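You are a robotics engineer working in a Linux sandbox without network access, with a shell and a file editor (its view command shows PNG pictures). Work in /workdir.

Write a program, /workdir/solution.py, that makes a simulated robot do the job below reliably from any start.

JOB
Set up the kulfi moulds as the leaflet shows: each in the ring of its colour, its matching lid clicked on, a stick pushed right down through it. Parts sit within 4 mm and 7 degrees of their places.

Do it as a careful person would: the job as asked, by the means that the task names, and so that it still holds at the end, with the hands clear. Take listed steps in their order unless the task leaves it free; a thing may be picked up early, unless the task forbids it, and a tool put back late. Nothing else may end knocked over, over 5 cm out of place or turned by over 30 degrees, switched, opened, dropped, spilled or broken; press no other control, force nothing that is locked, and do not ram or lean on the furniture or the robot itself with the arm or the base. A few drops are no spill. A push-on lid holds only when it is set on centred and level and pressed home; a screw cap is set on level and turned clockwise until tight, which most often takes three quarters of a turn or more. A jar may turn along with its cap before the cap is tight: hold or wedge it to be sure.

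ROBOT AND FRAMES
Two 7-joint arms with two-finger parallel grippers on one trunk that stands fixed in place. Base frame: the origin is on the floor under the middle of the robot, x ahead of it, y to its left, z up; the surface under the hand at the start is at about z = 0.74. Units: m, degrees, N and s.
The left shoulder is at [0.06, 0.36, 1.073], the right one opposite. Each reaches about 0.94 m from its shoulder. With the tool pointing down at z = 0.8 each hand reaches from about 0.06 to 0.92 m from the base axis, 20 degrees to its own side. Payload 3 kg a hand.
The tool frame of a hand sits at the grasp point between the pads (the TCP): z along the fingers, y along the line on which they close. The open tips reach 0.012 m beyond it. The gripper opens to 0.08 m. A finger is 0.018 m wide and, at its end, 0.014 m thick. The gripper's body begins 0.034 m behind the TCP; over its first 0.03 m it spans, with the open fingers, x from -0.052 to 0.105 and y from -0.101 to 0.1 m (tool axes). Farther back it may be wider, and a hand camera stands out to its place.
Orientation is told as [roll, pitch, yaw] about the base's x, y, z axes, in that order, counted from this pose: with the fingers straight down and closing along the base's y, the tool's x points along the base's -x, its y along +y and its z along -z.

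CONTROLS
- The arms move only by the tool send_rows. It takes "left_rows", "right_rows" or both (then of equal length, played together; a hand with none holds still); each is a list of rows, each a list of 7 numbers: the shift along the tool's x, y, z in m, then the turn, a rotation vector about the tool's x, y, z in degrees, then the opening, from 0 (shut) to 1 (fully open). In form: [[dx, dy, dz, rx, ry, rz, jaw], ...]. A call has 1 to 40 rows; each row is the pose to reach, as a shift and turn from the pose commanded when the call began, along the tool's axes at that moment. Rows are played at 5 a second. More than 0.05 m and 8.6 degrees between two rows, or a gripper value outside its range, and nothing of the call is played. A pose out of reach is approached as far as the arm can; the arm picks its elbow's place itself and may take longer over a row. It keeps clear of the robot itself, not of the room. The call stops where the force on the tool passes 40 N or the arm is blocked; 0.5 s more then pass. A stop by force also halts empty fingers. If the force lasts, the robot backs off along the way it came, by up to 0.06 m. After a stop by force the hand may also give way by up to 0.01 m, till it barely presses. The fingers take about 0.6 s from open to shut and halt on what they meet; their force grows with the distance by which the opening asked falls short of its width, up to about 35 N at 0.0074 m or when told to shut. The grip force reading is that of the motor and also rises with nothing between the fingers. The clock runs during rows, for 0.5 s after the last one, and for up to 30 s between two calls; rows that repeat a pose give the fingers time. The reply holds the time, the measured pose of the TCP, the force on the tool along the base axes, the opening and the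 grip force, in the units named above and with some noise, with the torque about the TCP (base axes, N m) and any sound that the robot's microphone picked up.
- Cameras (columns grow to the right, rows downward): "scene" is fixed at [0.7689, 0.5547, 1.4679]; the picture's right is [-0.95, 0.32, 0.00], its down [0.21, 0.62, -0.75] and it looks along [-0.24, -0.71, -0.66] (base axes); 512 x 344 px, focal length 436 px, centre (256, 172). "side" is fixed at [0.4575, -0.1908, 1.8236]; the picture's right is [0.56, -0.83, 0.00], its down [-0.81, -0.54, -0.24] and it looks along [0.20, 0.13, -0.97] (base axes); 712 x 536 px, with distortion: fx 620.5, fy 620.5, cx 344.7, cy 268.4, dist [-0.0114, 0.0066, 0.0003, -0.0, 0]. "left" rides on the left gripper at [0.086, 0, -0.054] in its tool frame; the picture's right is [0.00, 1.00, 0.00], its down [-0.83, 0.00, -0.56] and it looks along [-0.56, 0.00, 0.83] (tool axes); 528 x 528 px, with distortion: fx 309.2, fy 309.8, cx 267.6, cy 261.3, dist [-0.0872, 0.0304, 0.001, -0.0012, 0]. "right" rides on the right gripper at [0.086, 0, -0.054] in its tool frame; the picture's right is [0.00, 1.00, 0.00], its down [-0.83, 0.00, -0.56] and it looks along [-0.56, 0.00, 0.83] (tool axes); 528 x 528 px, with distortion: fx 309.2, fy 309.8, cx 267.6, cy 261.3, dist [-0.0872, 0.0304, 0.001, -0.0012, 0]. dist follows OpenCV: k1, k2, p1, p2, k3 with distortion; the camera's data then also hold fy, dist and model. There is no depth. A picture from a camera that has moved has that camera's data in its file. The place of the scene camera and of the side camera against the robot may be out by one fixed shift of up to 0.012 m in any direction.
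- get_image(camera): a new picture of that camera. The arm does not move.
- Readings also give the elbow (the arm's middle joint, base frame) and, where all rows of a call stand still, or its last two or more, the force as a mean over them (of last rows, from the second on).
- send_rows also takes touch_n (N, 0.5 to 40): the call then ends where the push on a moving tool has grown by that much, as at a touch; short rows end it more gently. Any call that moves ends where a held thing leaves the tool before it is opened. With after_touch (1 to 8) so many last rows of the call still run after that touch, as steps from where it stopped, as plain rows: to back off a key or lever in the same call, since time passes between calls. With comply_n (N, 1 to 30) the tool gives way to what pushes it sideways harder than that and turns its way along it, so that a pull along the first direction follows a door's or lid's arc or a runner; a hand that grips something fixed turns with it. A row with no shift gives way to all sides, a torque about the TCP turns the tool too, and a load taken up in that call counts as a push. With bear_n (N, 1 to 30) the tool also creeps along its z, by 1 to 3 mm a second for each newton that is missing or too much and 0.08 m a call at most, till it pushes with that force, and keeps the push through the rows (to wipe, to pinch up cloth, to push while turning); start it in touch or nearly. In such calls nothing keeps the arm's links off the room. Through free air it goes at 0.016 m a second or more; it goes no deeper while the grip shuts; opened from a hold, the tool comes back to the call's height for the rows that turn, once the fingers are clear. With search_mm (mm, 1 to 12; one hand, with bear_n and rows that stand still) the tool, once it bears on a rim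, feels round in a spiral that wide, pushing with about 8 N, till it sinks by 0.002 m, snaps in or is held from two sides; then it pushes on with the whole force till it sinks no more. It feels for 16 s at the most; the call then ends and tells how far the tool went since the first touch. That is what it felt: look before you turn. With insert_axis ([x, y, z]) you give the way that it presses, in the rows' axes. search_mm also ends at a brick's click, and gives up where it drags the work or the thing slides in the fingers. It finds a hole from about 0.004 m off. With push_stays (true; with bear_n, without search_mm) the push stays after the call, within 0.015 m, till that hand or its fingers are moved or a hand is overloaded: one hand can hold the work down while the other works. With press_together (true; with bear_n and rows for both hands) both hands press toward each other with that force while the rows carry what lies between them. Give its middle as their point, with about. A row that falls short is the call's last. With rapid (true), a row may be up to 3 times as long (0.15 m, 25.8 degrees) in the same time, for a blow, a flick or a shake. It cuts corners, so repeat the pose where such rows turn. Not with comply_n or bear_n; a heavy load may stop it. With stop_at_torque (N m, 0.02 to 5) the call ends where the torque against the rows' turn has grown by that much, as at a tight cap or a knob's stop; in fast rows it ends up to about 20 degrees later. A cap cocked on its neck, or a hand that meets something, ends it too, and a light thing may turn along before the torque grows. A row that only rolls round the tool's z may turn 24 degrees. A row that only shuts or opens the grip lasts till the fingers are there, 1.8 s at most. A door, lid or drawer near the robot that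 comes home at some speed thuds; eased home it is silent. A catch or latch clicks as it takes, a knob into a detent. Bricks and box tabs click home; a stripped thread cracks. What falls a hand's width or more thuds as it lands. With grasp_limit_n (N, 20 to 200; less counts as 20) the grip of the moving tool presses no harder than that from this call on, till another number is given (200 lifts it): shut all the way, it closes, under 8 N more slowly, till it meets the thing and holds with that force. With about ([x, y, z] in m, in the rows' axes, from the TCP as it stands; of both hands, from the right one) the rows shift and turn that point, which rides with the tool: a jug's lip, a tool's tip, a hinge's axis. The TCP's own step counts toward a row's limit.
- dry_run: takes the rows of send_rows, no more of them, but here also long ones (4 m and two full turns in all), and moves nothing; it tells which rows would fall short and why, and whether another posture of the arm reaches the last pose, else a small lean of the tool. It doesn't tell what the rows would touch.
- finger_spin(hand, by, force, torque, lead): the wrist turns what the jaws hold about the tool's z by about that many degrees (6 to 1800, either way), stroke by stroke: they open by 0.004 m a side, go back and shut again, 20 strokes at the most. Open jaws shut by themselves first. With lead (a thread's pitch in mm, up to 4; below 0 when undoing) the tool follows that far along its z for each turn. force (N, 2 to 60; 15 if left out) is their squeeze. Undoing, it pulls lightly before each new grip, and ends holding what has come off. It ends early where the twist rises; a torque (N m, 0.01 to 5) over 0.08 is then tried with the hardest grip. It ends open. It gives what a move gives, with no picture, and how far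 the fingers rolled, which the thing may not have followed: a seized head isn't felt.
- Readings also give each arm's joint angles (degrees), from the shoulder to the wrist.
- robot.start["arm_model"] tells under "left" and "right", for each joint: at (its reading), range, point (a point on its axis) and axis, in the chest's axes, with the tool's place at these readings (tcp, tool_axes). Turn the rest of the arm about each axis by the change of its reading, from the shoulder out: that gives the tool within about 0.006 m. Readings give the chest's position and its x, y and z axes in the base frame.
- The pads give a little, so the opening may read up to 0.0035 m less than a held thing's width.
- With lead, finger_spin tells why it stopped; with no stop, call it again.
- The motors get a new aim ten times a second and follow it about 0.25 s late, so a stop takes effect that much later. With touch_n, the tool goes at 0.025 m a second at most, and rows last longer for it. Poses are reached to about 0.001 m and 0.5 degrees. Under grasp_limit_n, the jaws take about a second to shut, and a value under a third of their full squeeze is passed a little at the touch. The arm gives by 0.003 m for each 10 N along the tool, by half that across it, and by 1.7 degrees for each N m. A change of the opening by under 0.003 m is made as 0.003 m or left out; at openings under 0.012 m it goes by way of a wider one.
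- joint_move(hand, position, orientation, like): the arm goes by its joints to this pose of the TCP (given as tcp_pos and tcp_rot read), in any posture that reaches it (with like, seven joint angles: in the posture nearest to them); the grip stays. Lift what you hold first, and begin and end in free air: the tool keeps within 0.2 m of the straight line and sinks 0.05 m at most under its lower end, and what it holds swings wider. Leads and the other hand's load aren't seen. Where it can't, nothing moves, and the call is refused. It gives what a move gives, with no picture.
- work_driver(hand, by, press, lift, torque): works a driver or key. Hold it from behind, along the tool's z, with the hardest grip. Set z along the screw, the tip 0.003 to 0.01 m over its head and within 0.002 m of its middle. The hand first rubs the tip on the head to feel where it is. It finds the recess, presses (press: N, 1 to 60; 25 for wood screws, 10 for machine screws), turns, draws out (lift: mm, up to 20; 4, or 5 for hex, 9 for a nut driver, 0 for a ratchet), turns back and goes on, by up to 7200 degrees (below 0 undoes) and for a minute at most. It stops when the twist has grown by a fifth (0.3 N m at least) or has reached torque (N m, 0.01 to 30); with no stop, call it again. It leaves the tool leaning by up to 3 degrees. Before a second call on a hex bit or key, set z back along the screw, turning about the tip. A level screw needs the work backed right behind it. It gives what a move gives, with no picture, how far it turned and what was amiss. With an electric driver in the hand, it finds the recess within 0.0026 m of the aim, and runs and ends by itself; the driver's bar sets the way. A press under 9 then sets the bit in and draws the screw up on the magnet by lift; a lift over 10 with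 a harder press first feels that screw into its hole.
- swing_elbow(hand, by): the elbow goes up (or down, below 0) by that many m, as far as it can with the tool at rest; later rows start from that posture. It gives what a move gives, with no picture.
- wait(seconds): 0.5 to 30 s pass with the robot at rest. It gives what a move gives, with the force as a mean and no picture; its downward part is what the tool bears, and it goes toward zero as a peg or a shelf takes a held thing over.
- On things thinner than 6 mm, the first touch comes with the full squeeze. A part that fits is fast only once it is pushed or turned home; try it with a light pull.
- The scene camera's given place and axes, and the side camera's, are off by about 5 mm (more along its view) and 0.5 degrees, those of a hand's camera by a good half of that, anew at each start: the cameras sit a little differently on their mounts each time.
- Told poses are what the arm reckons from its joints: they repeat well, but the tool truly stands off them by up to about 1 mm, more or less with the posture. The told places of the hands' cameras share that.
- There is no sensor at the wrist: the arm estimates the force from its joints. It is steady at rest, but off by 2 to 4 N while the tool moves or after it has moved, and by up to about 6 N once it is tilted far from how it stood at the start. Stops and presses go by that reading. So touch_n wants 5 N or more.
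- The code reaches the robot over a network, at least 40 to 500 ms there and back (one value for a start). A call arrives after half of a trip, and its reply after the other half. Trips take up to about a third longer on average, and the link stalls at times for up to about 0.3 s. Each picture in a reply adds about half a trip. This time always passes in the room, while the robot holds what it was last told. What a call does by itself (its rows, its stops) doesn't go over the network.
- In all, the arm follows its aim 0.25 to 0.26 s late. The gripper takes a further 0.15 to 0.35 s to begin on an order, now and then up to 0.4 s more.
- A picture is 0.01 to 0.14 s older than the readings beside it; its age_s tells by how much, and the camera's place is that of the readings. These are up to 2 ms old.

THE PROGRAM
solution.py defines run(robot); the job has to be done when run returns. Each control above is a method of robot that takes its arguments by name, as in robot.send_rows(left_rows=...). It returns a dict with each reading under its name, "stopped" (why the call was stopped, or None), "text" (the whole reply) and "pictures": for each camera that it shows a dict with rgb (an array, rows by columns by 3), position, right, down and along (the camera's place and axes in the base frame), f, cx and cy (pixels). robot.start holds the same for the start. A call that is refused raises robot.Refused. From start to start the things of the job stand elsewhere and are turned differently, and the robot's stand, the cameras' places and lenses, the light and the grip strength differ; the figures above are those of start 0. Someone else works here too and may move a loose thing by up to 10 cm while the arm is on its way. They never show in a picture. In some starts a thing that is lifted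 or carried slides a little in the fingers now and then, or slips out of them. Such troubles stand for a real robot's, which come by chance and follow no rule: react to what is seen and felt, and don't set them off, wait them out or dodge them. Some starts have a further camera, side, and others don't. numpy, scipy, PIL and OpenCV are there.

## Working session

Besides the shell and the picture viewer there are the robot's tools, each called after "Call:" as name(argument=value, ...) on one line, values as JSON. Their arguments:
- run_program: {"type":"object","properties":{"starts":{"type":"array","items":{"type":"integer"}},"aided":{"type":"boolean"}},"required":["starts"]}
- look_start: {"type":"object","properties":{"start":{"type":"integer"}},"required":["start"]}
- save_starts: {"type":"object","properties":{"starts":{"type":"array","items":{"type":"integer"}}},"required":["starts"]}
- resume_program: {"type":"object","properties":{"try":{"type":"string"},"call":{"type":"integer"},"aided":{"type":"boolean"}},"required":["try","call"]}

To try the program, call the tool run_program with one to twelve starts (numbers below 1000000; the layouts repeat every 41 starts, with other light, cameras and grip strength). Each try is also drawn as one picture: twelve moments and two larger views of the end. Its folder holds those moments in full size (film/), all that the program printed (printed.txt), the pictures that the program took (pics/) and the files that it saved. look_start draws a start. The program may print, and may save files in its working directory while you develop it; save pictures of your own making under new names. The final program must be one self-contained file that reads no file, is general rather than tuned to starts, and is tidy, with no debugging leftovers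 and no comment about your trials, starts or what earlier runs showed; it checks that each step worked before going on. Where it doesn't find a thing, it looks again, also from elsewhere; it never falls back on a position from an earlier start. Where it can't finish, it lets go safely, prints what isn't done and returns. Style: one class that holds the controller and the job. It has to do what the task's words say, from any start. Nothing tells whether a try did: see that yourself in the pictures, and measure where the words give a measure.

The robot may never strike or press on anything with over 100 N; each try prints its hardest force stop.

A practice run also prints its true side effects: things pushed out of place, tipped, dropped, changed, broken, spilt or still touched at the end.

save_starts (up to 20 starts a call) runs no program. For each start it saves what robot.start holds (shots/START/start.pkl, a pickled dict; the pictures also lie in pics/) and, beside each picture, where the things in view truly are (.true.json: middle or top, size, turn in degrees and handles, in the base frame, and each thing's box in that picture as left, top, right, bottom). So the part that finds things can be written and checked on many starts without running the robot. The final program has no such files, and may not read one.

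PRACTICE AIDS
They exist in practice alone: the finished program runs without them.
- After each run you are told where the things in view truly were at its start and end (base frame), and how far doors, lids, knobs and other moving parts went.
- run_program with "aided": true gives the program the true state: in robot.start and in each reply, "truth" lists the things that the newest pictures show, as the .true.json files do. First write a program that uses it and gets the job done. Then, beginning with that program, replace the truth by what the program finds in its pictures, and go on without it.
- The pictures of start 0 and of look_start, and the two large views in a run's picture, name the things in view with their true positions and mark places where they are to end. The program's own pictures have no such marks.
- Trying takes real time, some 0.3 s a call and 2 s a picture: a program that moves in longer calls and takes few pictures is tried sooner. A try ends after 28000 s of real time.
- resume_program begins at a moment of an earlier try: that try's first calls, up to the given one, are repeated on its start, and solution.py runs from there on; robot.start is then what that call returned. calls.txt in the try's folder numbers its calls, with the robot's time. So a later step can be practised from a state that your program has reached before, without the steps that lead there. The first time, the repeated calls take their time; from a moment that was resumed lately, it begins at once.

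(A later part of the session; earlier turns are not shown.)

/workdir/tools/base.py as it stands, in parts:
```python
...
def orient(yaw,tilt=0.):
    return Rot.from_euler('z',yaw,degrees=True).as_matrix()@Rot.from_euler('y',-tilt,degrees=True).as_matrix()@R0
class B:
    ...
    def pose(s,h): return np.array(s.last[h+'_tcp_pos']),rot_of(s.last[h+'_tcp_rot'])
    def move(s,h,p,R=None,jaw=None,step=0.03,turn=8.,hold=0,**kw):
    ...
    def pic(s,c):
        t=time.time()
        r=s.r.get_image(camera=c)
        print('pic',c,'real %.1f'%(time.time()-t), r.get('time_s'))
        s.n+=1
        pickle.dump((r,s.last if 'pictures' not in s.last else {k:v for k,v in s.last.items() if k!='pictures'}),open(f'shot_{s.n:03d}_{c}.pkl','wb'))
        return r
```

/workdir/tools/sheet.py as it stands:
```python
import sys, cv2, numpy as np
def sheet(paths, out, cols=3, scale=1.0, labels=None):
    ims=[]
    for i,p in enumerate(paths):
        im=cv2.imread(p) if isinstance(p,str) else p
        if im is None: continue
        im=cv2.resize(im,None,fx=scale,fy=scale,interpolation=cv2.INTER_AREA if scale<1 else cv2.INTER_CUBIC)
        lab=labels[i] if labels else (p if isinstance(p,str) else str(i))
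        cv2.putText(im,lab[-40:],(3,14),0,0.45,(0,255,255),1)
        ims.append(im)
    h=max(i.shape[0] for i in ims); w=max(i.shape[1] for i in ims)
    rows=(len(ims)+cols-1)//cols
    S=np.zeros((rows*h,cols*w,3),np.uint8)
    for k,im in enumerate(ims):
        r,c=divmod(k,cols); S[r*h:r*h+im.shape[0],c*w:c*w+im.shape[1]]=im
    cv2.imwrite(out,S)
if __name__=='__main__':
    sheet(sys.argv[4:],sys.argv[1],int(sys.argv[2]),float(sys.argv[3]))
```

View /workdir/view/a.png

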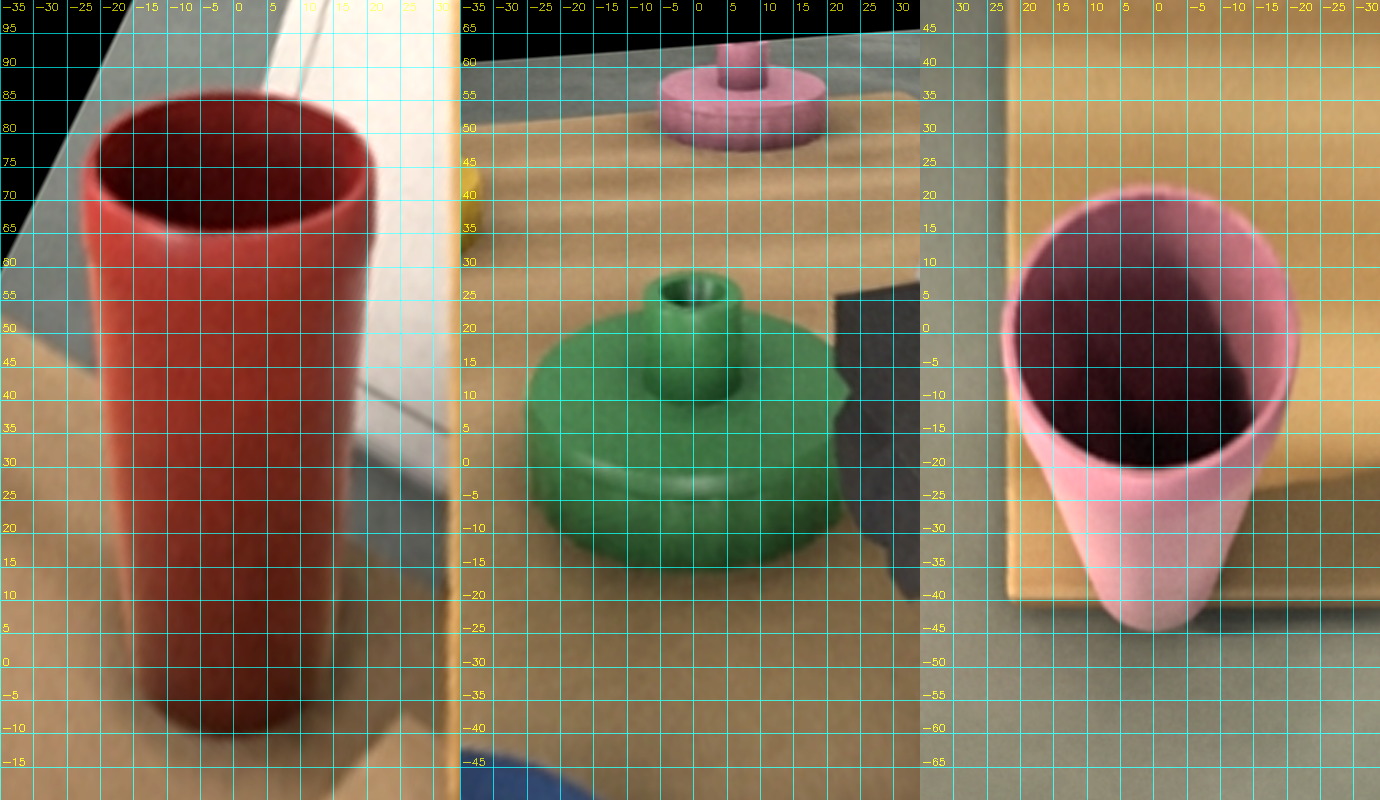

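View /workdir/view/b.png

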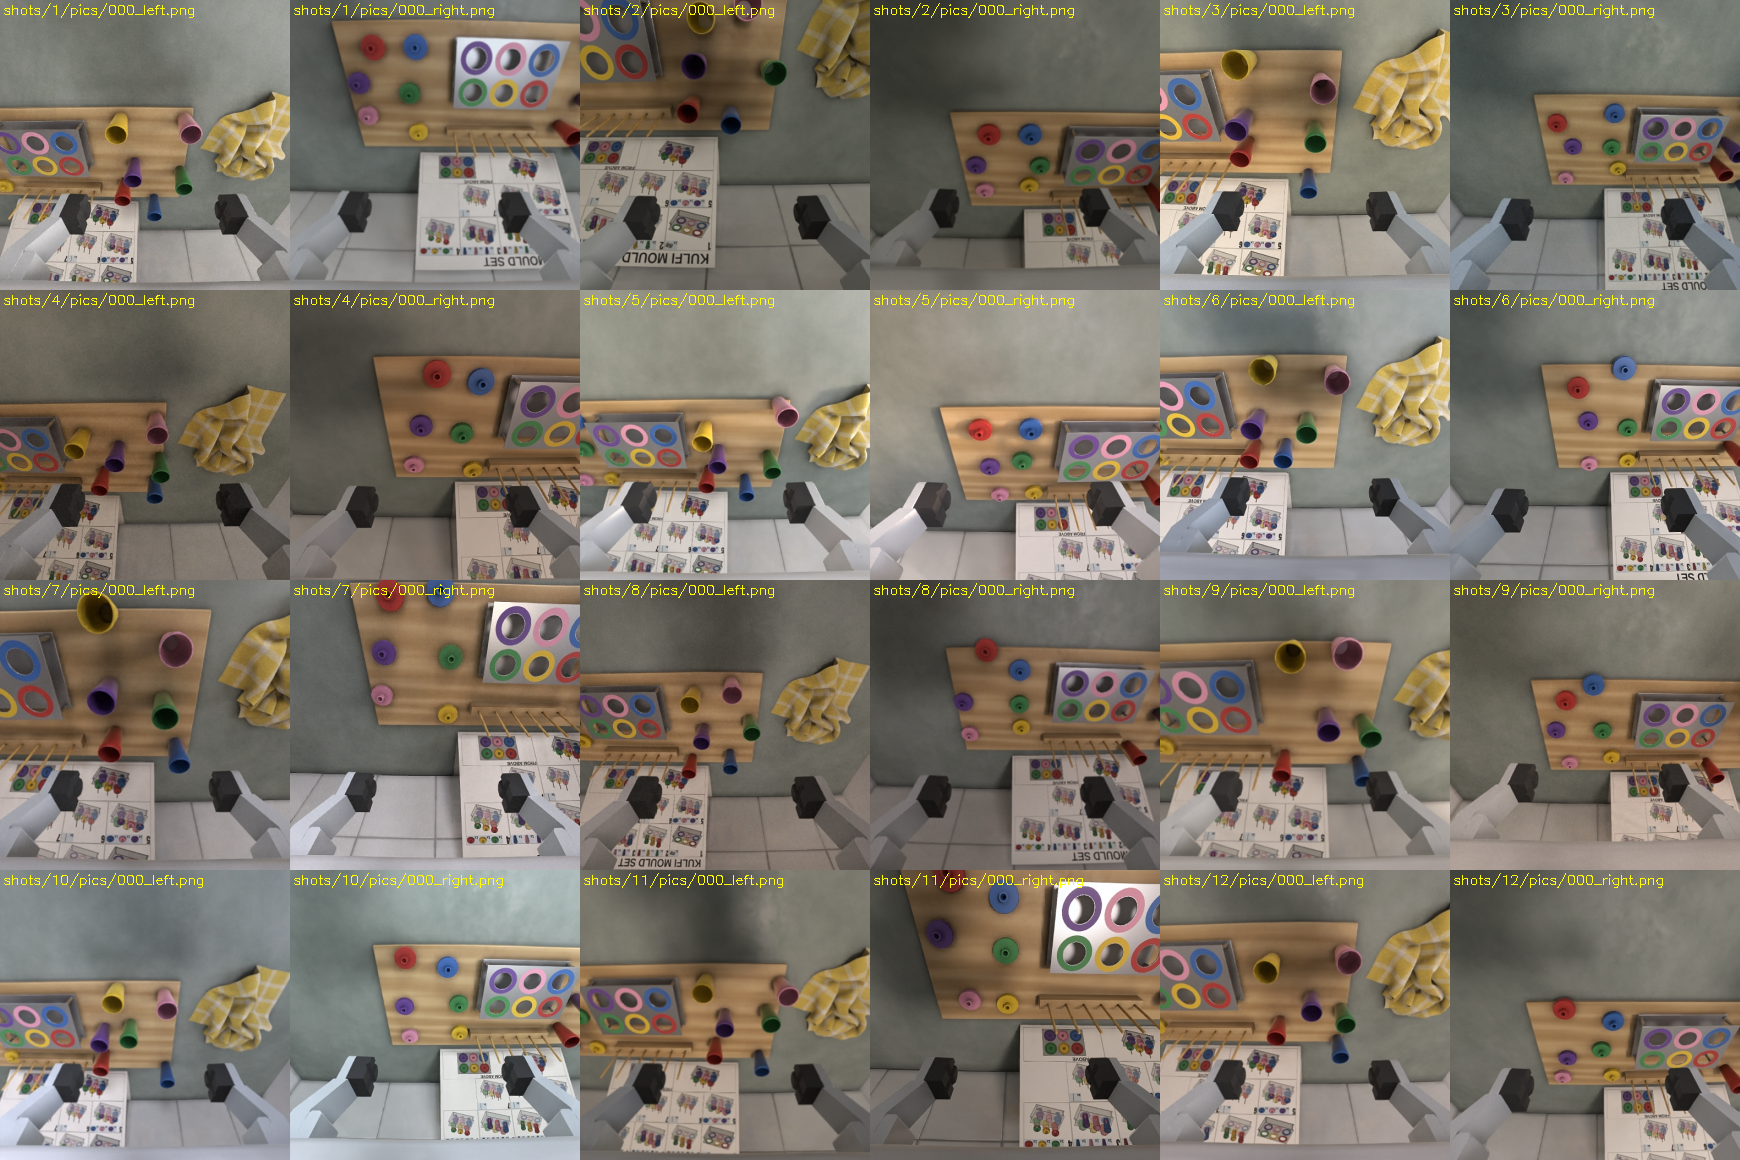

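```bash
cd /workdir; cat tools/base.py > solution.py; cat >> solution.py <<'E'
def run(robot):
    b=B(robot); h='right'
    def tr(name):
        for t in b.last.get('truth',[]) if isinstance(b.last.get('truth'),list) else b.last['truth']['things']:
            if name in t['name']: print('   ',t['name'],t['centre'],t['tilt'],t['foot_top_z'])
    def ex(r):
        print('   extra',[l for l in r['text'].split('\n') if not l.startswith(('left_','right_','chest','time_s','right joints'))])
    def go(p,R=None,**k):
        r=b.move(h,p,R,hold=k.pop('hold',1),**k); ex(r); return r
    b.move('left',[0.45,0.4,1.05],orient(0))
    go([0.616,0.03,0.92],orient(0)); go([0.616,0.03,0.92]); b.pic(h)
    go([0.616,0.03,0.82],step=0.02); b.pic(h)
    go([0.616,0.03,0.82],jaw=0.,hold=7,grasp_limit_n=20); b.pic(h)
    go([0.616,0.03,0.92]); b.pic(h)
    go([0.700,-0.1596,0.92],orient(45)); go([0.700,-0.1596,0.89],orient(45)); b.pic(h)
    go([0.700,-0.1596,0.84],step=0.01)
    go([0.700,-0.1596,0.815],step=0.002,touch_n=6); b.pic(h); tr('yellow')
    p,_=b.pose(h)
    go(p,jaw=0.7,hold=4); go([0.7,-0.1596,0.92]); b.pic(h); tr('yellow')
    go([0.796,-0.35,0.92],orient(90),jaw=0.45); go([0.796,-0.35,0.83]); b.pic(h)
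    go([0.796,-0.35,0.775],step=0.01); b.pic(h)
    go([0.796,-0.35,0.775],jaw=0.,hold=7,grasp_limit_n=200); b.pic(h)
    go([0.796,-0.35,0.92]); go([0.7,-0.1596,0.92],orient(45));  go([0.7,-0.1596,0.92],orient(45)); b.pic(h)
    go([0.7,-0.1596,0.865],step=0.01);go([0.7,-0.1596,0.862]); b.pic(h)
    z=0.862
    for k in range(20):
        z-=0.001
        rows=[[0,0,0.001,0,0,0,0]]*3
        b.last=r=robot.send_rows(right_rows=rows); print('lid',r['right_tcp_pos'],r['right_contact_force'],r['stopped']); ex(r)
        if r['right_contact_force'][2]>28 or r['stopped']: break
    b.pic(h); tr('yellow')
    p,_=b.pose(h)
    go(p,jaw=0.4,hold=4); go([0.7,-0.1596,0.93]); b.pic(h); tr('yellow')
    go([0.816,-0.26,0.92],orient(90),jaw=0.3); go([0.816,-0.26,0.90]); b.pic(h)
    go([0.816,-0.26,0.868],step=0.01); b.pic(h)
    go([0.816,-0.26,0.868],jaw=0.,hold=7); b.pic(h)
    go([0.816,-0.26,0.91],step=0.008); b.pic(h)
    go([0.816,-0.26,1.0]); go([0.7,-0.1596,1.0],orient(45)); go([0.7,-0.1596,0.975],orient(45),step=0.01); b.pic(h); tr('stick')
    for k in range(40):
        rows=[[0,0,0.003,0,0,0,0]]*3
        b.last=r=robot.send_rows(right_rows=rows); print('stick',r['right_tcp_pos'],r['right_contact_force'],r['stopped']); ex(r)
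        if r['right_contact_force'][2]>25 or r['stopped']: break
    b.pic(h); tr('stick')
    p,_=b.pose(h)
    go(p,jaw=0.3,hold=4); go([0.7,-0.1596,0.95]); b.pic(h); tr('stick')
E
```

```text
(no output)
```

Call:
run_program(starts=[0], aided=true)

```text
start 0: the program ran to its end; ended at 156 s after 112 calls; force stops 0; side effects: none; picture: runs/004_start0/film.png
truly, at the start (base frame, m): red mould middle [0.843, 0.001, 0.786], turned 79.0 degrees; bamboo stick middle [0.816, -0.06, 0.811], turned -90.0 degrees; yellow mould middle [0.616, 0.03, 0.786], turned -90.0 degrees; bamboo stick middle [0.816, -0.1, 0.811], turned -90.0 degrees; green mould middle [0.741, 0.068, 0.786], turned -20.0 degrees; bamboo stick middle [0.816, -0.14, 0.811], turned -90.0 degrees; blue mould middle [0.833, 0.107, 0.786], turned 21.0 degrees; bamboo stick middle [0.816, -0.18, 0.811], turned -90.0 degrees; pink mould middle [0.572, 0.163, 0.786], turned -26.0 degrees; bamboo stick middle [0.816, -0.22, 0.811], turned -90.0 degrees; purple mould middle [0.696, -0.012, 0.786], turned -76.0 degrees; bamboo stick middle [0.816, -0.26, 0.811], turned -90.0 degrees; red mould lid middle [0.607, -0.423, 0.761], turned -147.0 degrees; yellow mould lid middle [0.796, -0.35, 0.761], turned -90.0 degrees; green mould lid middle [0.696, -0.397, 0.761], turned -75.0 degrees; blue mould lid middle [0.616, -0.35, 0.761], turned -90.0 degrees
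truly, at the end (base frame, m): red mould middle [0.843, 0.001, 0.786], turned 79.0 degrees; bamboo stick middle [0.816, -0.06, 0.811], turned -90.0 degrees; yellow mould middle [0.701, -0.159, 0.792], turned -45.0 degrees; bamboo stick middle [0.816, -0.1, 0.811], turned -90.0 degrees; green mould middle [0.741, 0.068, 0.786], turned -20.0 degrees; bamboo stick middle [0.816, -0.14, 0.811], turned -90.0 degrees; blue mould middle [0.833, 0.107, 0.786], turned 21.0 degrees; bamboo stick middle [0.816, -0.18, 0.811], turned -90.0 degrees; pink mould middle [0.572, 0.163, 0.786], turned -26.0 degrees; bamboo stick middle [0.816, -0.22, 0.811], turned -90.0 degrees; purple mould middle [0.696, -0.012, 0.786], turned -76.0 degrees; bamboo stick middle [0.701, -0.159, 0.82], turned -135.0 degrees; red mould lid middle [0.607, -0.423, 0.761], turned -147.0 degrees; yellow mould lid middle [0.701, -0.159, 0.835], turned -135.0 degrees; green mould lid middle [0.696, -0.397, 0.761], turned -75.0 degrees; blue mould lid middle [0.616, -0.35, 0.761], turned -90.0 degrees
extra []
stick [0.7009, -0.1583, 0.9235] [-0.6, 0.1, 5.8] None
   extra []
stick [0.7011, -0.1586, 0.9201] [-1.5, 1.1, 5.9] None
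   extra []
stick [0.7007, -0.1584, 0.9177] [-0.8, 1.4, 7.0] None
   extra []
stick [0.7009, -0.1585, 0.9138] [0.3, 1.2, 4.5] None
   extra []
stick [0.701, -0.1588, 0.9115] [0.0, 0.2, 3.9] None
   extra []
stick [0.7009, -0.1586, 0.909] [0.4, -0.6, 4.8] None
   extra []
stick [0.7007, -0.1586, 0.9056] [0.3, -0.4, 4.2] None
   extra []
stick [0.7009, -0.1587, 0.9023] [0.9, 0.8, 4.6] None
   extra []
stick [0.7007, -0.1585, 0.8995] [1.2, -0.1, 5.3] None
   extra []
stick [0.7011, -0.1586, 0.8957] [-0.1, 0.2, 5.0] None
   extra []
stick [0.7007, -0.1587, 0.8931] [-0.1, -0.4, 4.7] None
   extra []
stick [0.7004, -0.1591, 0.8904] [-0.3, 0.4, 4.9] None
   extra []
stick [0.7008, -0.1592, 0.8869] [0.7, 0.3, 4.4] None
   extra []
stick [0.7007, -0.159, 0.8846] [-0.5, -0.5, 4.7] None
   extra []
stick [0.7005, -0.1588, 0.8808] [-0.6, 1.0, 4.4] None
   extra []
stick [0.7007, -0.159, 0.878] [-1.2, 0.8, 4.7] None
   extra []
stick [0.7005, -0.1589, 0.876] [-1.6, 0.6, 5.9] None
   extra []
stick [0.7017, -0.1587, 0.8758] [-3.7, 0.3, 11.3] None
   extra []
stick [0.702, -0.1585, 0.8758] [-4.5, -0.5, 16.4] None
   extra []
stick [0.7023, -0.1585, 0.8761] [-5.1, 0.0, 21.3] None
   extra []
stick [0.7025, -0.1583, 0.8761] [-5.3, -0.5, 26.2] None
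   extra []
pic right real 1.6 None
    bamboo stick [0.816, -0.06, 0.811] 0 [0.749, 0.874]
    bamboo stick [0.816, -0.1, 0.811] 0 [0.749, 0.874]
    bamboo stick [0.816, -0.14, 0.811] 0 [0.749, 0.874]
    bamboo stick [0.816, -0.18, 0.811] 0 [0.749, 0.874]
    bamboo stick [0.816, -0.22, 0.811] 0 [0.749, 0.874]
    bamboo stick [0.702, -0.158, 0.82] 1 [0.758, 0.883]
move right [ 0.7025 -0.1583  0.8761] n 1 err [ 0.3 -0.6  0. ] [0. 0. 0.] t 154.1 stop None F [-1.1, 0.3, -0.3] w 0.0238 0.0 q [3.2, 36.0, 16.1, 98.1, -12.7, 47.3, -20.1] [] real 7.6
   extra []
move right [ 0.7    -0.1596  0.95  ] n 3 err [ -2.3   0.4 -15.3] [0. 0. 0.] t 155.7 stop None F [0.3, -0.1, 1.3] w 0.0238 0.1 q [2.3, 30.0, 17.4, 98.5, -10.8, 52.8, -21.1] [] real 1.1
   extra []
pic right real 0.8 None
    bamboo stick [0.816, -0.06, 0.811] 0 [0.749, 0.874]
    bamboo stick [0.816, -0.1, 0.811] 0 [0.749, 0.874]
    bamboo stick [0.816, -0.14, 0.811] 0 [0.749, 0.874]
    bamboo stick [0.816, -0.18, 0.811] 0 [0.749, 0.874]
    bamboo stick [0.816, -0.22, 0.811] 0 [0.749, 0.874]
    bamboo stick [0.701, -0.159, 0.82] 0 [0.758, 0.883]
```

```bash
cd /workdir; grep -v -e 'extra \[\]' -e '^pic' -e 'stick \[0.816' runs/004_start0/printed.txt | sed -e 's/ q \[.*//' | head -90; ls runs/004_start0/pics/*right.png | wc -l; python3 tools/sheet.py view/a.png 5 0.72 $(ls runs/004_start0/pics/*right.png | tail -n +2)
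```

```text
move left [0.45 0.4  1.05] n 10 err [ 0.4 -0.3  0. ] [0.  0.  0.1] t 3.4 stop None F [1.5, -0.1, -0.6] w 0.08 0.1
move right [0.616 0.03  0.92 ] n 15 err [ 0.  -0.6 -0.4] [-0.1  0.  -0.1] t 7.4 stop None F [-0.1, 0.2, 0.8] w 0.08 0.0
move right [0.616 0.03  0.92 ] n 1 err [ 0.3 -0.1 -0.2] [0. 0. 0.] t 8.5 stop None F [0.1, 0.1, 1.6] w 0.08 0.0
move right [0.616 0.03  0.82 ] n 5 err [-0.3  0.4  0.2] [ 0.1 -0.   0. ] t 10.9 stop None F [-0.8, -0.3, -0.1] w 0.08 0.1
move right [0.616 0.03  0.82 ] n 1 err [-0.3  0.4  0.4] [0. 0. 0.] t 15.4 stop None F [-0.8, -0.2, 0.0] w 0.0421 19.5
move right [0.616 0.03  0.92 ] n 4 err [ 0.  -0.9 -0.2] [0. 0. 0.] t 17.4 stop None F [-0.1, 0.2, 0.6] w 0.0421 19.8
move right [ 0.7    -0.1596  0.92  ] n 7 err [ 0.5  0.  -0.2] [ 0.14  0.14 -0.2 ] t 20.2 stop None F [1.7, -0.7, 0.2] w 0.0421 19.3
move right [ 0.7    -0.1596  0.89  ] n 1 err [-0.3  0.4 -0.2] [ 0.   -0.28  0.3 ] t 21.3 stop None F [-0.7, -0.2, 1.7] w 0.0421 19.3
move right [ 0.7    -0.1596  0.84  ] n 5 err [ 0.1 -0.9  0. ] [0. 0. 0.] t 23.6 stop None F [-0.8, -0.2, -1.1] w 0.0421 19.6
move right [ 0.7    -0.1596  0.815 ] n 13 err [ 0.4  0.2 11.2] [0. 0. 0.] t 26.2 stop stopped in row 9 (right hand): the force on the tool changed by as much as was asked; the commanded pose now lies on the row's line, as far along as the tool got F [-0.4, 0.3, 1.1] w 0.0421 19.7
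   extra ["stopped in row 9 (right hand): the force on the tool changed by as much as was asked; the commanded pose now lies on the row's line, as far along as the tool got"]
    yellow mould [0.701, -0.159, 0.793] 1 [0.755, 0.83]
    yellow mould lid [0.796, -0.35, 0.761] 0 [0.749, 0.774]
move right [ 0.7004 -0.1594  0.8262] n 1 err [0.  0.1 0. ] [0. 0. 0.] t 28.6 stop None F [-0.4, 0.4, 1.1] w 0.0562 0.0
move right [ 0.7    -0.1596  0.92  ] n 4 err [-0.8  0.   0.1] [0. 0. 0.] t 30.4 stop None F [-1.5, 0.1, 0.2] w 0.0562 0.1
    yellow mould [0.701, -0.159, 0.792] 0 [0.755, 0.83]
    yellow mould lid [0.796, -0.35, 0.761] 0 [0.749, 0.774]
move right [ 0.796 -0.35   0.92 ] n 8 err [ 0.7 -0.7  0.3] [ 0.1  0.4 -0.1] t 33.3 stop None F [-0.2, -1.0, 0.7] w 0.036 0.1
move right [ 0.796 -0.35   0.83 ] n 4 err [-0.1  0.6 -0.3] [-0.1 -0.3 -0. ] t 35.1 stop None F [-0.5, -1.2, 1.1] w 0.036 0.1
move right [ 0.796 -0.35   0.775] n 6 err [0.4 0.  0.3] [-0.1  0.  -0. ] t 37.6 stop None F [-1.4, 0.8, 0.3] w 0.036 0.1
move right [ 0.796 -0.35   0.775] n 1 err [0.4 0.  0.3] [ 0.1 -0.   0. ] t 40.8 stop None F [-1.3, 0.7, 0.2] w 0.0142 35.2
move right [ 0.796 -0.35   0.92 ] n 5 err [-0.7 -0.2 -0.6] [0. 0. 0.] t 43.1 stop None F [0.1, 0.8, 1.8] w 0.0142 34.6
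move right [ 0.7    -0.1596  0.92  ] n 8 err [-0.5 -0.1 -0.2] [-0.21  0.07  0.3 ] t 45.6 stop None F [-0.6, -0.6, -0.6] w 0.0142 34.9
move right [ 0.7    -0.1596  0.92  ] n 1 err [ 0.6 -0.1  0.3] [ 0.21 -0.07 -0.2 ] t 46.8 stop None F [-1.2, 0.3, 0.8] w 0.0142 35.1
move right [ 0.7    -0.1596  0.865 ] n 6 err [ 0.3 -0.4 -0.4] [0. 0. 0.] t 49.3 stop None F [-0.3, 1.2, -0.3] w 0.0142 35.2
move right [ 0.7    -0.1596  0.862 ] n 1 err [-0.2 -0.1 -0.2] [ 0.  -0.   0.1] t 50.4 stop None F [-0.4, 1.6, -0.5] w 0.0142 35.0
lid [0.6997, -0.1598, 0.8611] [-0.2, 1.4, -0.8] None
lid [0.6997, -0.1598, 0.8601] [-0.4, 1.6, -0.8] None
lid [0.6996, -0.1597, 0.859] [-0.3, 1.6, -0.7] None
lid [0.6997, -0.1596, 0.858] [-0.3, 1.0, -1.2] None
lid [0.6996, -0.1596, 0.8571] [-0.5, 1.2, -1.9] None
lid [0.6998, -0.1599, 0.856] [-0.3, 1.5, -1.3] None
lid [0.6998, -0.1598, 0.8548] [0.1, 1.2, -0.8] None
lid [0.6998, -0.1597, 0.854] [-0.3, 1.0, -0.8] None
lid [0.7003, -0.1585, 0.853] [-0.6, -0.1, 0.0] None
lid [0.7001, -0.1587, 0.8519] [0.3, -0.1, -0.1] None
lid [0.7002, -0.1587, 0.8511] [-0.1, 0.3, 0.1] None
lid [0.7002, -0.1587, 0.8499] [-0.3, 0.7, 0.2] None
lid [0.7002, -0.1586, 0.8489] [-0.5, 0.6, -0.1] None
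lid [0.7003, -0.1587, 0.8485] [-0.3, 0.8, 1.8] None
lid [0.7003, -0.1587, 0.8485] [-0.4, 0.8, 2.9] None
lid [0.7005, -0.1586, 0.8484] [-0.6, 0.8, 4.5] None
lid [0.7004, -0.1588, 0.8482] [-1.0, 0.4, 6.2] None
lid [0.7, -0.159, 0.8482] [-0.7, 0.8, 7.6] None
lid [0.7008, -0.1587, 0.8481] [-2.0, 0.0, 9.4] None
lid [0.7007, -0.1589, 0.8481] [-1.6, 0.4, 10.9] None
    yellow mould [0.701, -0.158, 0.792] 0 [0.755, 0.83]
    yellow mould lid [0.701, -0.158, 0.834] 0 [0.822, 0.847]
move right [ 0.7007 -0.1589  0.8481] n 1 err [-0.1  0.  -0.6] [-0.07  0.07 -0.  ] t 80.6 stop None F [-1.3, 0.3, 0.3] w 0.0322 0.0
move right [ 0.7    -0.1596  0.93  ] n 3 err [-1.4 -0.1 -5.1] [ 0.07 -0.07  0.  ] t 82.1 stop None F [0.0, 0.2, 0.1] w 0.0322 0.1
    yellow mould [0.701, -0.158, 0.793] 0 [0.755, 0.83]
    yellow mould lid [0.701, -0.158, 0.835] 0 [0.822, 0.847]
move right [ 0.816 -0.26   0.92 ] n 6 err [ 0.8 -0.5 -0.6] [-0.2  0.5 -0. ] t 84.7 stop None F [0.6, 0.8, 0.4] w 0.0241 0.1
move right [ 0.816 -0.26   0.9  ] n 1 err [-0.5  0.4  0.2] [-0.  -0.1 -0.2] t 85.8 stop None F [-0.3, 0.3, 0.6] w 0.0241 0.0
move right [ 0.816 -0.26   0.868] n 4 err [ 0.3 -0.2  0.4] [0. 0. 0.] t 87.9 stop None F [-1.0, 0.0, 0.9] w 0.0241 0.2
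move right [ 0.816 -0.26   0.868] n 1 err [ 0.5  0.1 -0.4] [0. 0. 0.] t 91.0 stop None F [-0.8, 0.1, 0.4] w 0.0047 35.1
move right [ 0.816 -0.26   0.91 ] n 6 err [-0.7  0.1  0.1] [0. 0. 0.] t 93.5 stop None F [0.1, 0.6, -0.3] w 0.0047 35.1
move right [ 0.816 -0.26   1.   ] n 3 err [-0.6  0.4  0.3] [0. 0. 0.] t 95.4 stop None F [-0.3, 1.6, 0.7] w 0.0047 35.3
move right [ 0.7    -0.1596  1.    ] n 6 err [ 0.2 -1.2 -0.2] [-0.14 -0.14 -0.  ] t 97.6 stop None F [0.0, 1.7, -0.3] w 0.0047 35.1
move right [ 0.7    -0.1596  0.975 ] n 3 err [ 0.   0.8 -1. ] [-0.14 -0.14  0.1 ] t 99.1 stop None F [0.3, 1.2, 0.6] w 0.0047 34.7
    bamboo stick [0.7, -0.158, 0.918] 0 [0.856, 0.981]
stick [0.7002, -0.159, 0.9715] [0.0, 0.4, 0.6] None
stick [0.7003, -0.1589, 0.9685] [0.8, -1.0, 0.0] None
stick [0.7005, -0.1589, 0.9652] [-0.6, -0.2, 0.5] None
stick [0.7001, -0.1588, 0.9623] [-0.4, 0.1, 1.2] None
stick [0.7004, -0.1588, 0.9599] [-0.9, 0.4, 3.0] None
stick [0.7008, -0.1585, 0.9584] [-1.2, -0.2, 5.3] None
stick [0.7012, -0.1586, 0.9559] [-1.5, -0.4, 5.6] None
stick [0.7008, -0.1586, 0.9536] [-0.8, 0.2, 5.4] None
stick [0.7006, -0.1583, 0.9508] [-1.4, -0.2, 4.6] None
stick [0.7004, -0.1586, 0.9476] [-1.0, -0.5, 4.9] None
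stick [0.7004, -0.1585, 0.9442] [-0.1, 0.7, 4.7] None
stick [0.7009, -0.1584, 0.9417] [-0.3, 0.6, 4.3] None
stick [0.7006, -0.1587, 0.9377] [-0.8, 0.6, 3.2] None
stick [0.7012, -0.1584, 0.9356] [-1.5, -0.4, 3.9] None
stick [0.7008, -0.1588, 0.9324] [-1.8, 1.1, 4.5] None
stick [0.7004, -0.1583, 0.9295] [-1.6, 0.7, 6.6] None
stick [0.7007, -0.1588, 0.9265] [-1.2, 0.3, 5.2] None
stick [0.7009, -0.1583, 0.9235] [-0.6, 0.1, 5.8] None
stick [0.7011, -0.1586, 0.9201] [-1.5, 1.1, 5.9] None
stick [0.7007, -0.1584, 0.9177] [-0.8, 1.4, 7.0] None
stick [0.7009, -0.1585, 0.9138] [0.3, 1.2, 4.5] None
stick [0.701, -0.1588, 0.9115] [0.0, 0.2, 3.9] None
stick [0.7009, -0.1586, 0.909] [0.4, -0.6, 4.8] None
stick [0.7007, -0.1586, 0.9056] [0.3, -0.4, 4.2] None
stick [0.7009, -0.1587, 0.9023] [0.9, 0.8, 4.6] None
stick [0.7007, -0.1585, 0.8995] [1.2, -0.1, 5.3] None
stick [0.7011, -0.1586, 0.8957] [-0.1, 0.2, 5.0] None
stick [0.7007, -0.1587, 0.8931] [-0.1, -0.4, 4.7] None
stick [0.7004, -0.1591, 0.8904] [-0.3, 0.4, 4.9] None
22
```

View /workdir/view/a.png

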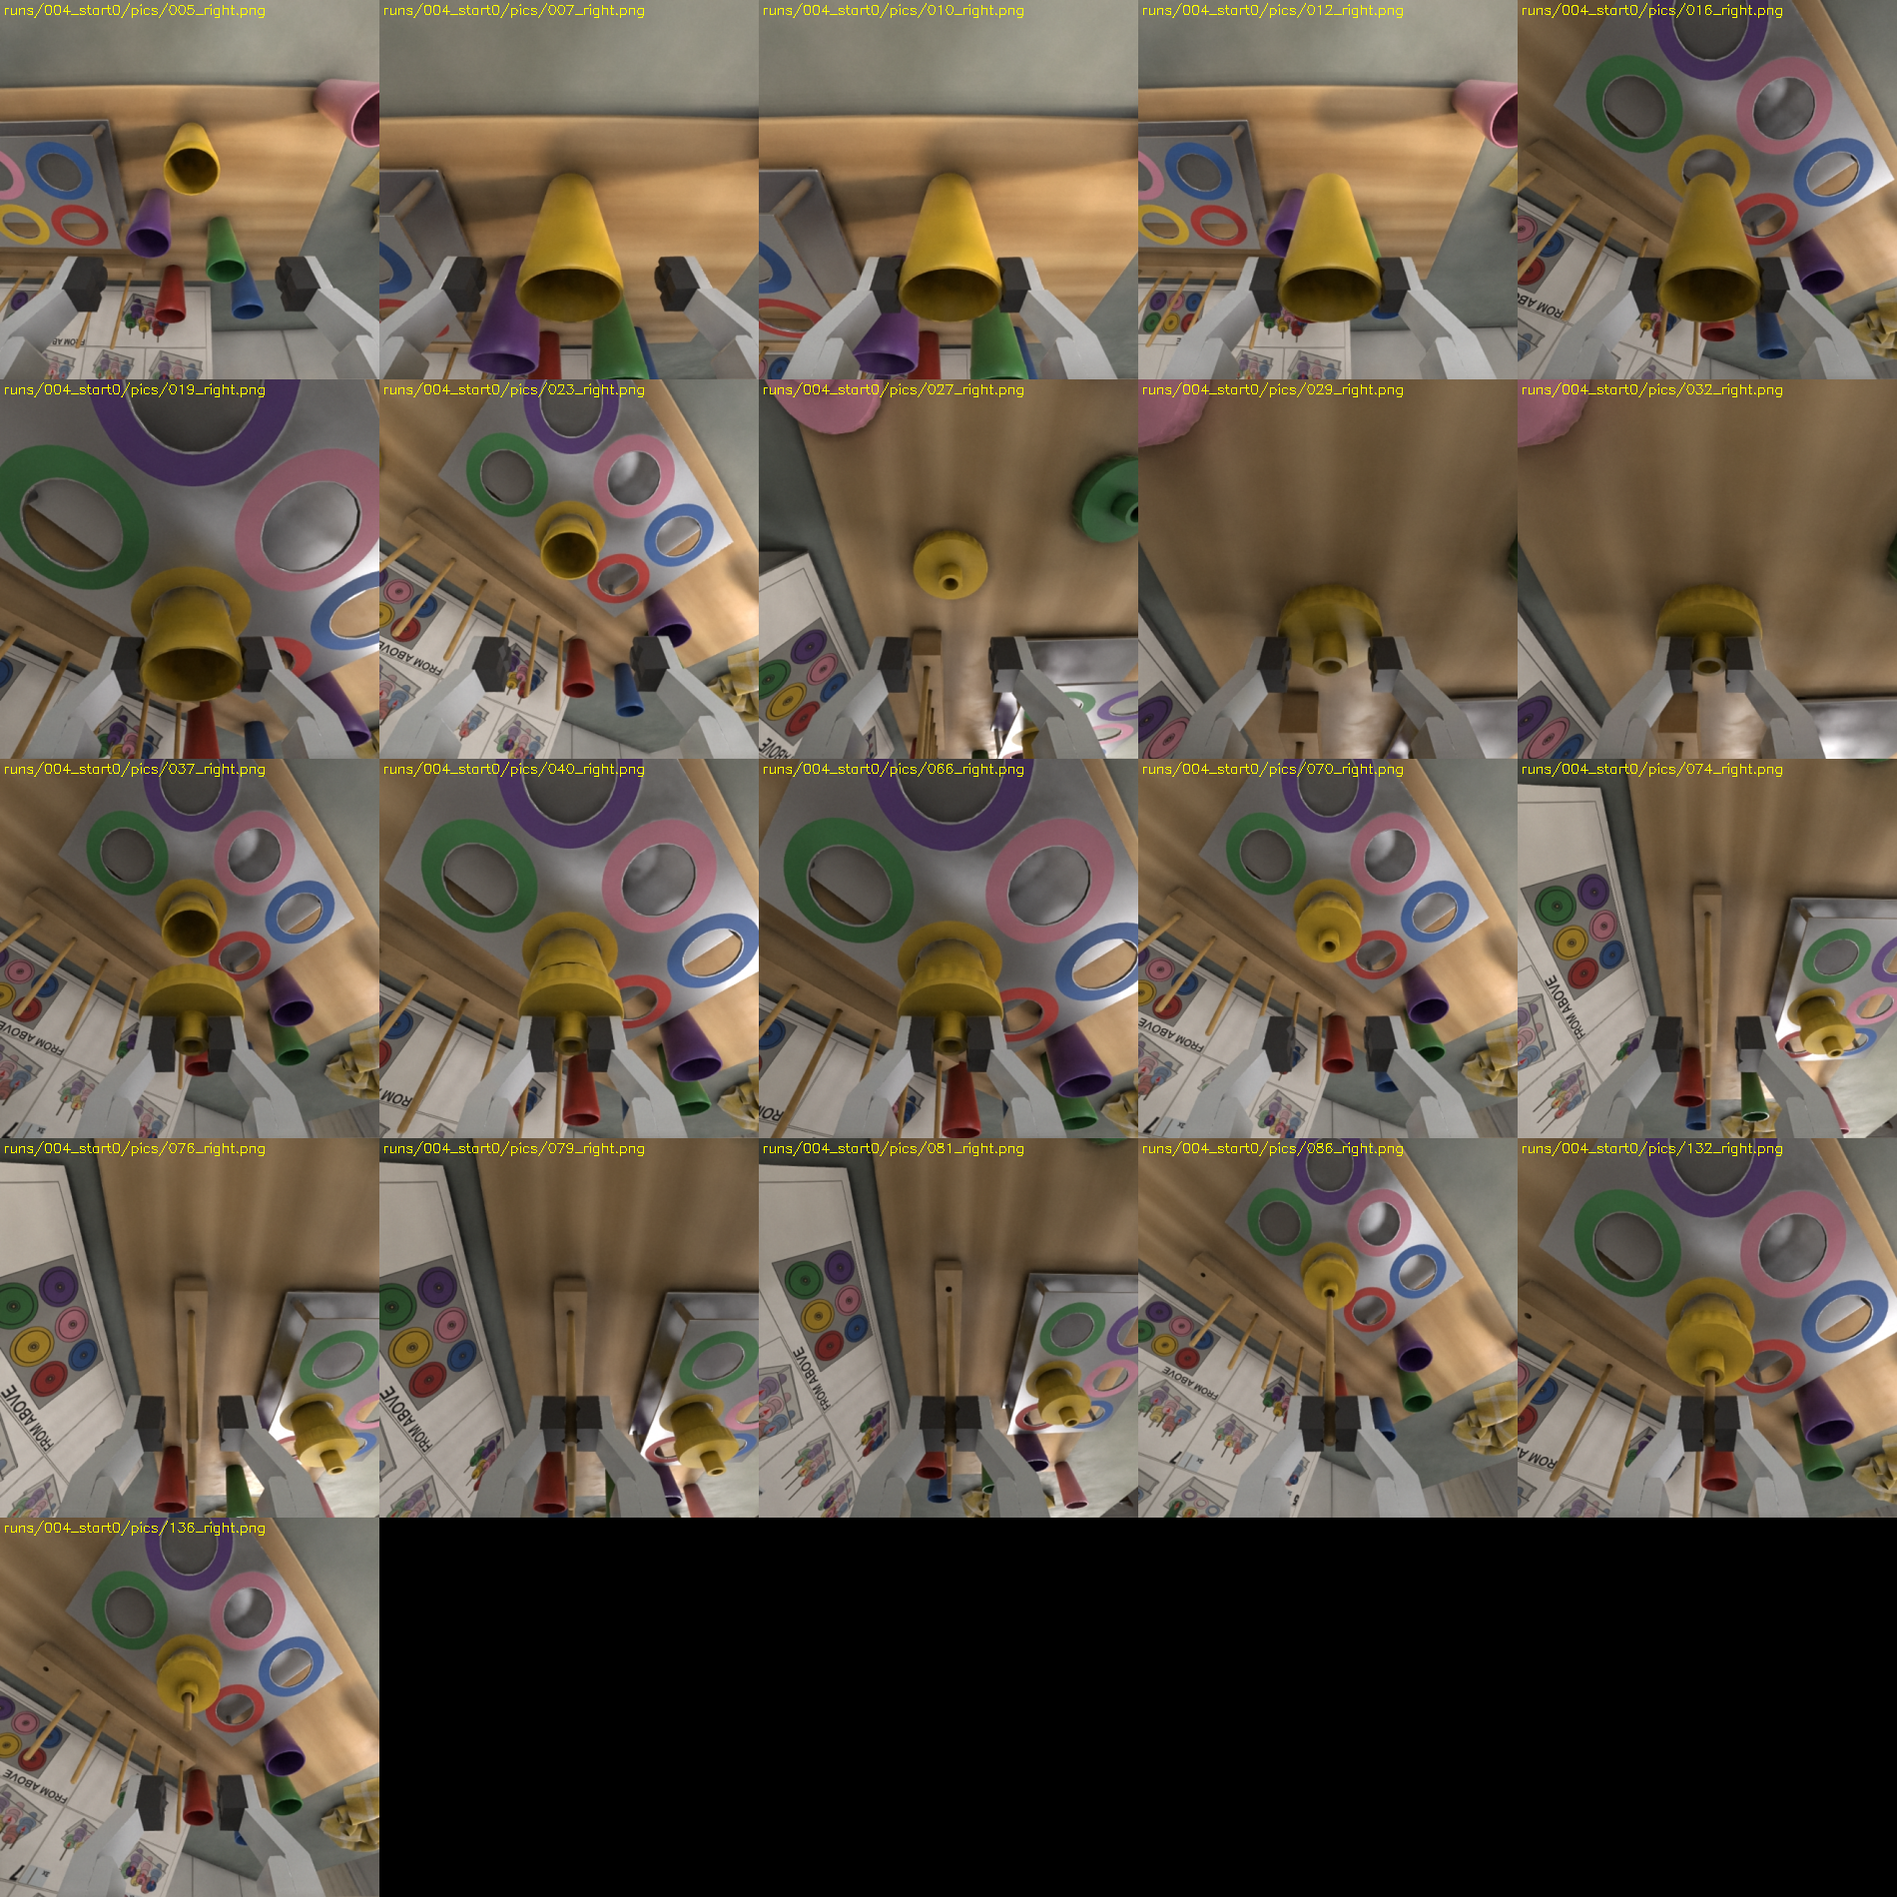

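```bash
cd /workdir; sed -n '48,62p' runs/004_start0/calls.txt; cat tools/base.py > solution.py; cat >> solution.py <<'E'
def run(robot):
    b=B(robot); h='right'
    def tr(name):
        for t in robot.get_image(camera='right')['truth']:
            if name in t['name']: print('   ',t['name'],t['centre'],t['tilt'],t['foot_top_z'])
    def ex(r):
        e=[l for l in r['text'].split('\n') if not l.startswith(('left_','right_','chest','time_s','right joints'))]
        if e: print('   extra',e, [k for k in r if not k.startswith(('left_','right_'))])
    for k in range(14):
        rows=[[0,0,0.0015,0,0,0,0]]*3
        b.last=r=robot.send_rows(right_rows=rows); print('lid',r['right_tcp_pos'],r['right_contact_force'],r['stopped']); ex(r)
        if r['right_contact_force'][2]>34 or r['stopped']: break
    tr('yellow')
    for k in range(20):
        rows=[[0,0,-0.003,0,0,0,0]]*3
        b.last=r=robot.send_rows(right_rows=rows); print('up',r['right_tcp_pos'],r['right_contact_force'],r['stopped']); ex(r)
        if r['right_tcp_pos'][2]>0.858: break
    tr('yellow')
    for rows in ([[0,0,0,0,0,0,1]],[[-0.4,0,0,0,0,0,1]],[[-0.1,0,0,0,0,0,1],[-0.2,0,0,0,0,0,1],[-0.3,0,0,0,0,0,1]]):
        r=robot.dry_run(right_rows=rows); print(r)
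E
```

```text
48 71.0 s send_rows
49 72.4 s send_rows
50 73.7 s send_rows
51 75.1 s send_rows
52 76.4 s send_rows
53 77.8 s send_rows
54 78.1 s get_image
55 80.6 s send_rows
56 82.1 s send_rows
57 82.4 s get_image
58 84.7 s send_rows
59 85.8 s send_rows
60 86.0 s get_image
61 87.9 s send_rows
62 88.2 s get_image
```

Call:
resume_program(try="runs/004_start0", call=53, aided=true)

```text
start 0: the program ran to its end; ended at 108 s after 26 calls; force stops 0; side effects: kulfi lid yellow is still touched; picture: runs/005_start0/film.png
truly, at the start (base frame, m): red mould middle [0.843, 0.001, 0.786], turned 79.0 degrees; bamboo stick middle [0.816, -0.06, 0.811], turned -90.0 degrees; yellow mould middle [0.616, 0.03, 0.786], turned -90.0 degrees; bamboo stick middle [0.816, -0.1, 0.811], turned -90.0 degrees; green mould middle [0.741, 0.068, 0.786], turned -20.0 degrees; bamboo stick middle [0.816, -0.14, 0.811], turned -90.0 degrees; blue mould middle [0.833, 0.107, 0.786], turned 21.0 degrees; bamboo stick middle [0.816, -0.18, 0.811], turned -90.0 degrees; pink mould middle [0.572, 0.163, 0.786], turned -26.0 degrees; bamboo stick middle [0.816, -0.22, 0.811], turned -90.0 degrees; purple mould middle [0.696, -0.012, 0.786], turned -76.0 degrees; bamboo stick middle [0.816, -0.26, 0.811], turned -90.0 degrees; red mould lid middle [0.607, -0.423, 0.761], turned -147.0 degrees; yellow mould lid middle [0.796, -0.35, 0.761], turned -90.0 degrees; green mould lid middle [0.696, -0.397, 0.761], turned -75.0 degrees; blue mould lid middle [0.616, -0.35, 0.761], turned -90.0 degrees
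truly, at the end (base frame, m): red mould middle [0.843, 0.001, 0.786], turned 79.0 degrees; bamboo stick middle [0.816, -0.06, 0.811], turned -90.0 degrees; yellow mould middle [0.699, -0.159, 0.806], turned -45.0 degrees; bamboo stick middle [0.816, -0.1, 0.811], turned -90.0 degrees; green mould middle [0.741, 0.068, 0.786], turned -20.0 degrees; bamboo stick middle [0.816, -0.14, 0.811], turned -90.0 degrees; blue mould middle [0.833, 0.107, 0.786], turned 21.0 degrees; bamboo stick middle [0.816, -0.18, 0.811], turned -90.0 degrees; pink mould middle [0.572, 0.163, 0.786], turned -26.0 degrees; bamboo stick middle [0.816, -0.22, 0.811], turned -90.0 degrees; purple mould middle [0.696, -0.012, 0.786], turned -76.0 degrees; bamboo stick middle [0.816, -0.26, 0.811], turned -90.0 degrees; red mould lid middle [0.607, -0.423, 0.761], turned -147.0 degrees; yellow mould lid middle [0.7, -0.159, 0.847], turned -135.0 degrees; green mould lid middle [0.696, -0.397, 0.761], turned -75.0 degrees; blue mould lid middle [0.616, -0.35, 0.761], turned -90.0 degrees
 'right hand would fall short': 'row 2, 3 (row 2: the arm is stretched; short by 0.049 m and 0.0 degrees; no clear posture reaches the last pose from here)', 'truth': [{'name': 'red mould', 'centre': [0.843, 0.001, 0.786], 'size': [0.044, 0.044, 0.075], 'yaw': 79.0, 'tilt': 0, 'foot_top_z': [0.749, 0.824]}, {'name': 'bamboo stick', 'centre': [0.816, -0.06, 0.811], 'size': [0.005, 0.005, 0.125], 'yaw': -90.0, 'tilt': 0, 'foot_top_z': [0.749, 0.874]}, {'name': 'yellow mould', 'centre': [0.699, -0.159, 0.806], 'size': [0.044, 0.044, 0.075], 'yaw': -45.0, 'tilt': 1, 'foot_top_z': [0.768, 0.844]}, {'name': 'bamboo stick', 'centre': [0.816, -0.1, 0.811], 'size': [0.005, 0.005, 0.125], 'yaw': -90.0, 'tilt': 0, 'foot_top_z':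 [0.749, 0.874]}, {'name': 'green mould', 'centre': [0.741, 0.068, 0.786], 'size': [0.044, 0.044, 0.075], 'yaw': -20.0, 'tilt': 0, 'foot_top_z': [0.749, 0.824]}, {'name': 'bamboo stick', 'centre': [0.816, -0.14, 0.811], 'size': [0.005, 0.005, 0.125], 'yaw': -90.0, 'tilt': 0, 'foot_top_z': [0.749, 0.874]}, {'name': 'blue mould', 'centre': [0.833, 0.107, 0.786], 'size': [0.044, 0.044, 0.075], 'yaw': 21.0, 'tilt': 0, 'foot_top_z': [0.749, 0.824]}, {'name': 'bamboo stick', 'centre': [0.816, -0.18, 0.811], 'size': [0.005, 0.005, 0.125], 'yaw': -90.0, 'tilt': 0, 'foot_top_z': [0.749, 0.874]}, {'name': 'pink mould', 'centre': [0.572, 0.163, 0.786], 'size': [0.044, 0.044, 0.075], 'yaw': -26.0, 'tilt': 0, 'foot_top_z': [0.749, 0.824]}, {'name': 'bamboo stick', 'centre': [0.816, -0.22, 0.811], 'size': [0.005, 0.005, 0.125], 'yaw': -90.0, 'tilt': 0, 'foot_top_z': [0.749, 0.874]}, {'name': 'purple mould', 'centre': [0.696, -0.012, 0.786], 'size': [0.044, 0.044, 0.075], 'yaw': -76.0, 'tilt': 0, 'foot_top_z': [0.749, 0.824]}, {'name': 'bamboo stick', 'centre': [0.816, -0.26, 0.811], 'size': [0.005, 0.005, 0.125], 'yaw': -90.0, 'tilt': 0, 'foot_top_z': [0.749, 0.874]}, {'name': 'red mould lid', 'centre': [0.607, -0.423, 0.761], 'size': [0.05, 0.05, 0.025], 'yaw': -147.0, 'tilt': 0, 'foot_top_z': [0.749, 0.774]}, {'name': 'yellow mould lid', 'centre': [0.7, -0.159, 0.847], 'size': [0.05, 0.05, 0.025], 'yaw': -135.0, 'tilt': 1, 'foot_top_z': [0.834, 0.86]}, {'name': 'green mould lid', 'centre': [0.696, -0.397, 0.761], 'size': [0.05, 0.05, 0.025], 'yaw': -75.0, 'tilt': 0, 'foot_top_z': [0.749, 0.774]}, {'name': 'blue mould lid', 'centre': [0.616, -0.35, 0.761], 'size': [0.05, 0.05, 0.025], 'yaw': -90.0, 'tilt': 0, 'foot_top_z': [0.749, 0.774]}], 'pictures': {}}
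```

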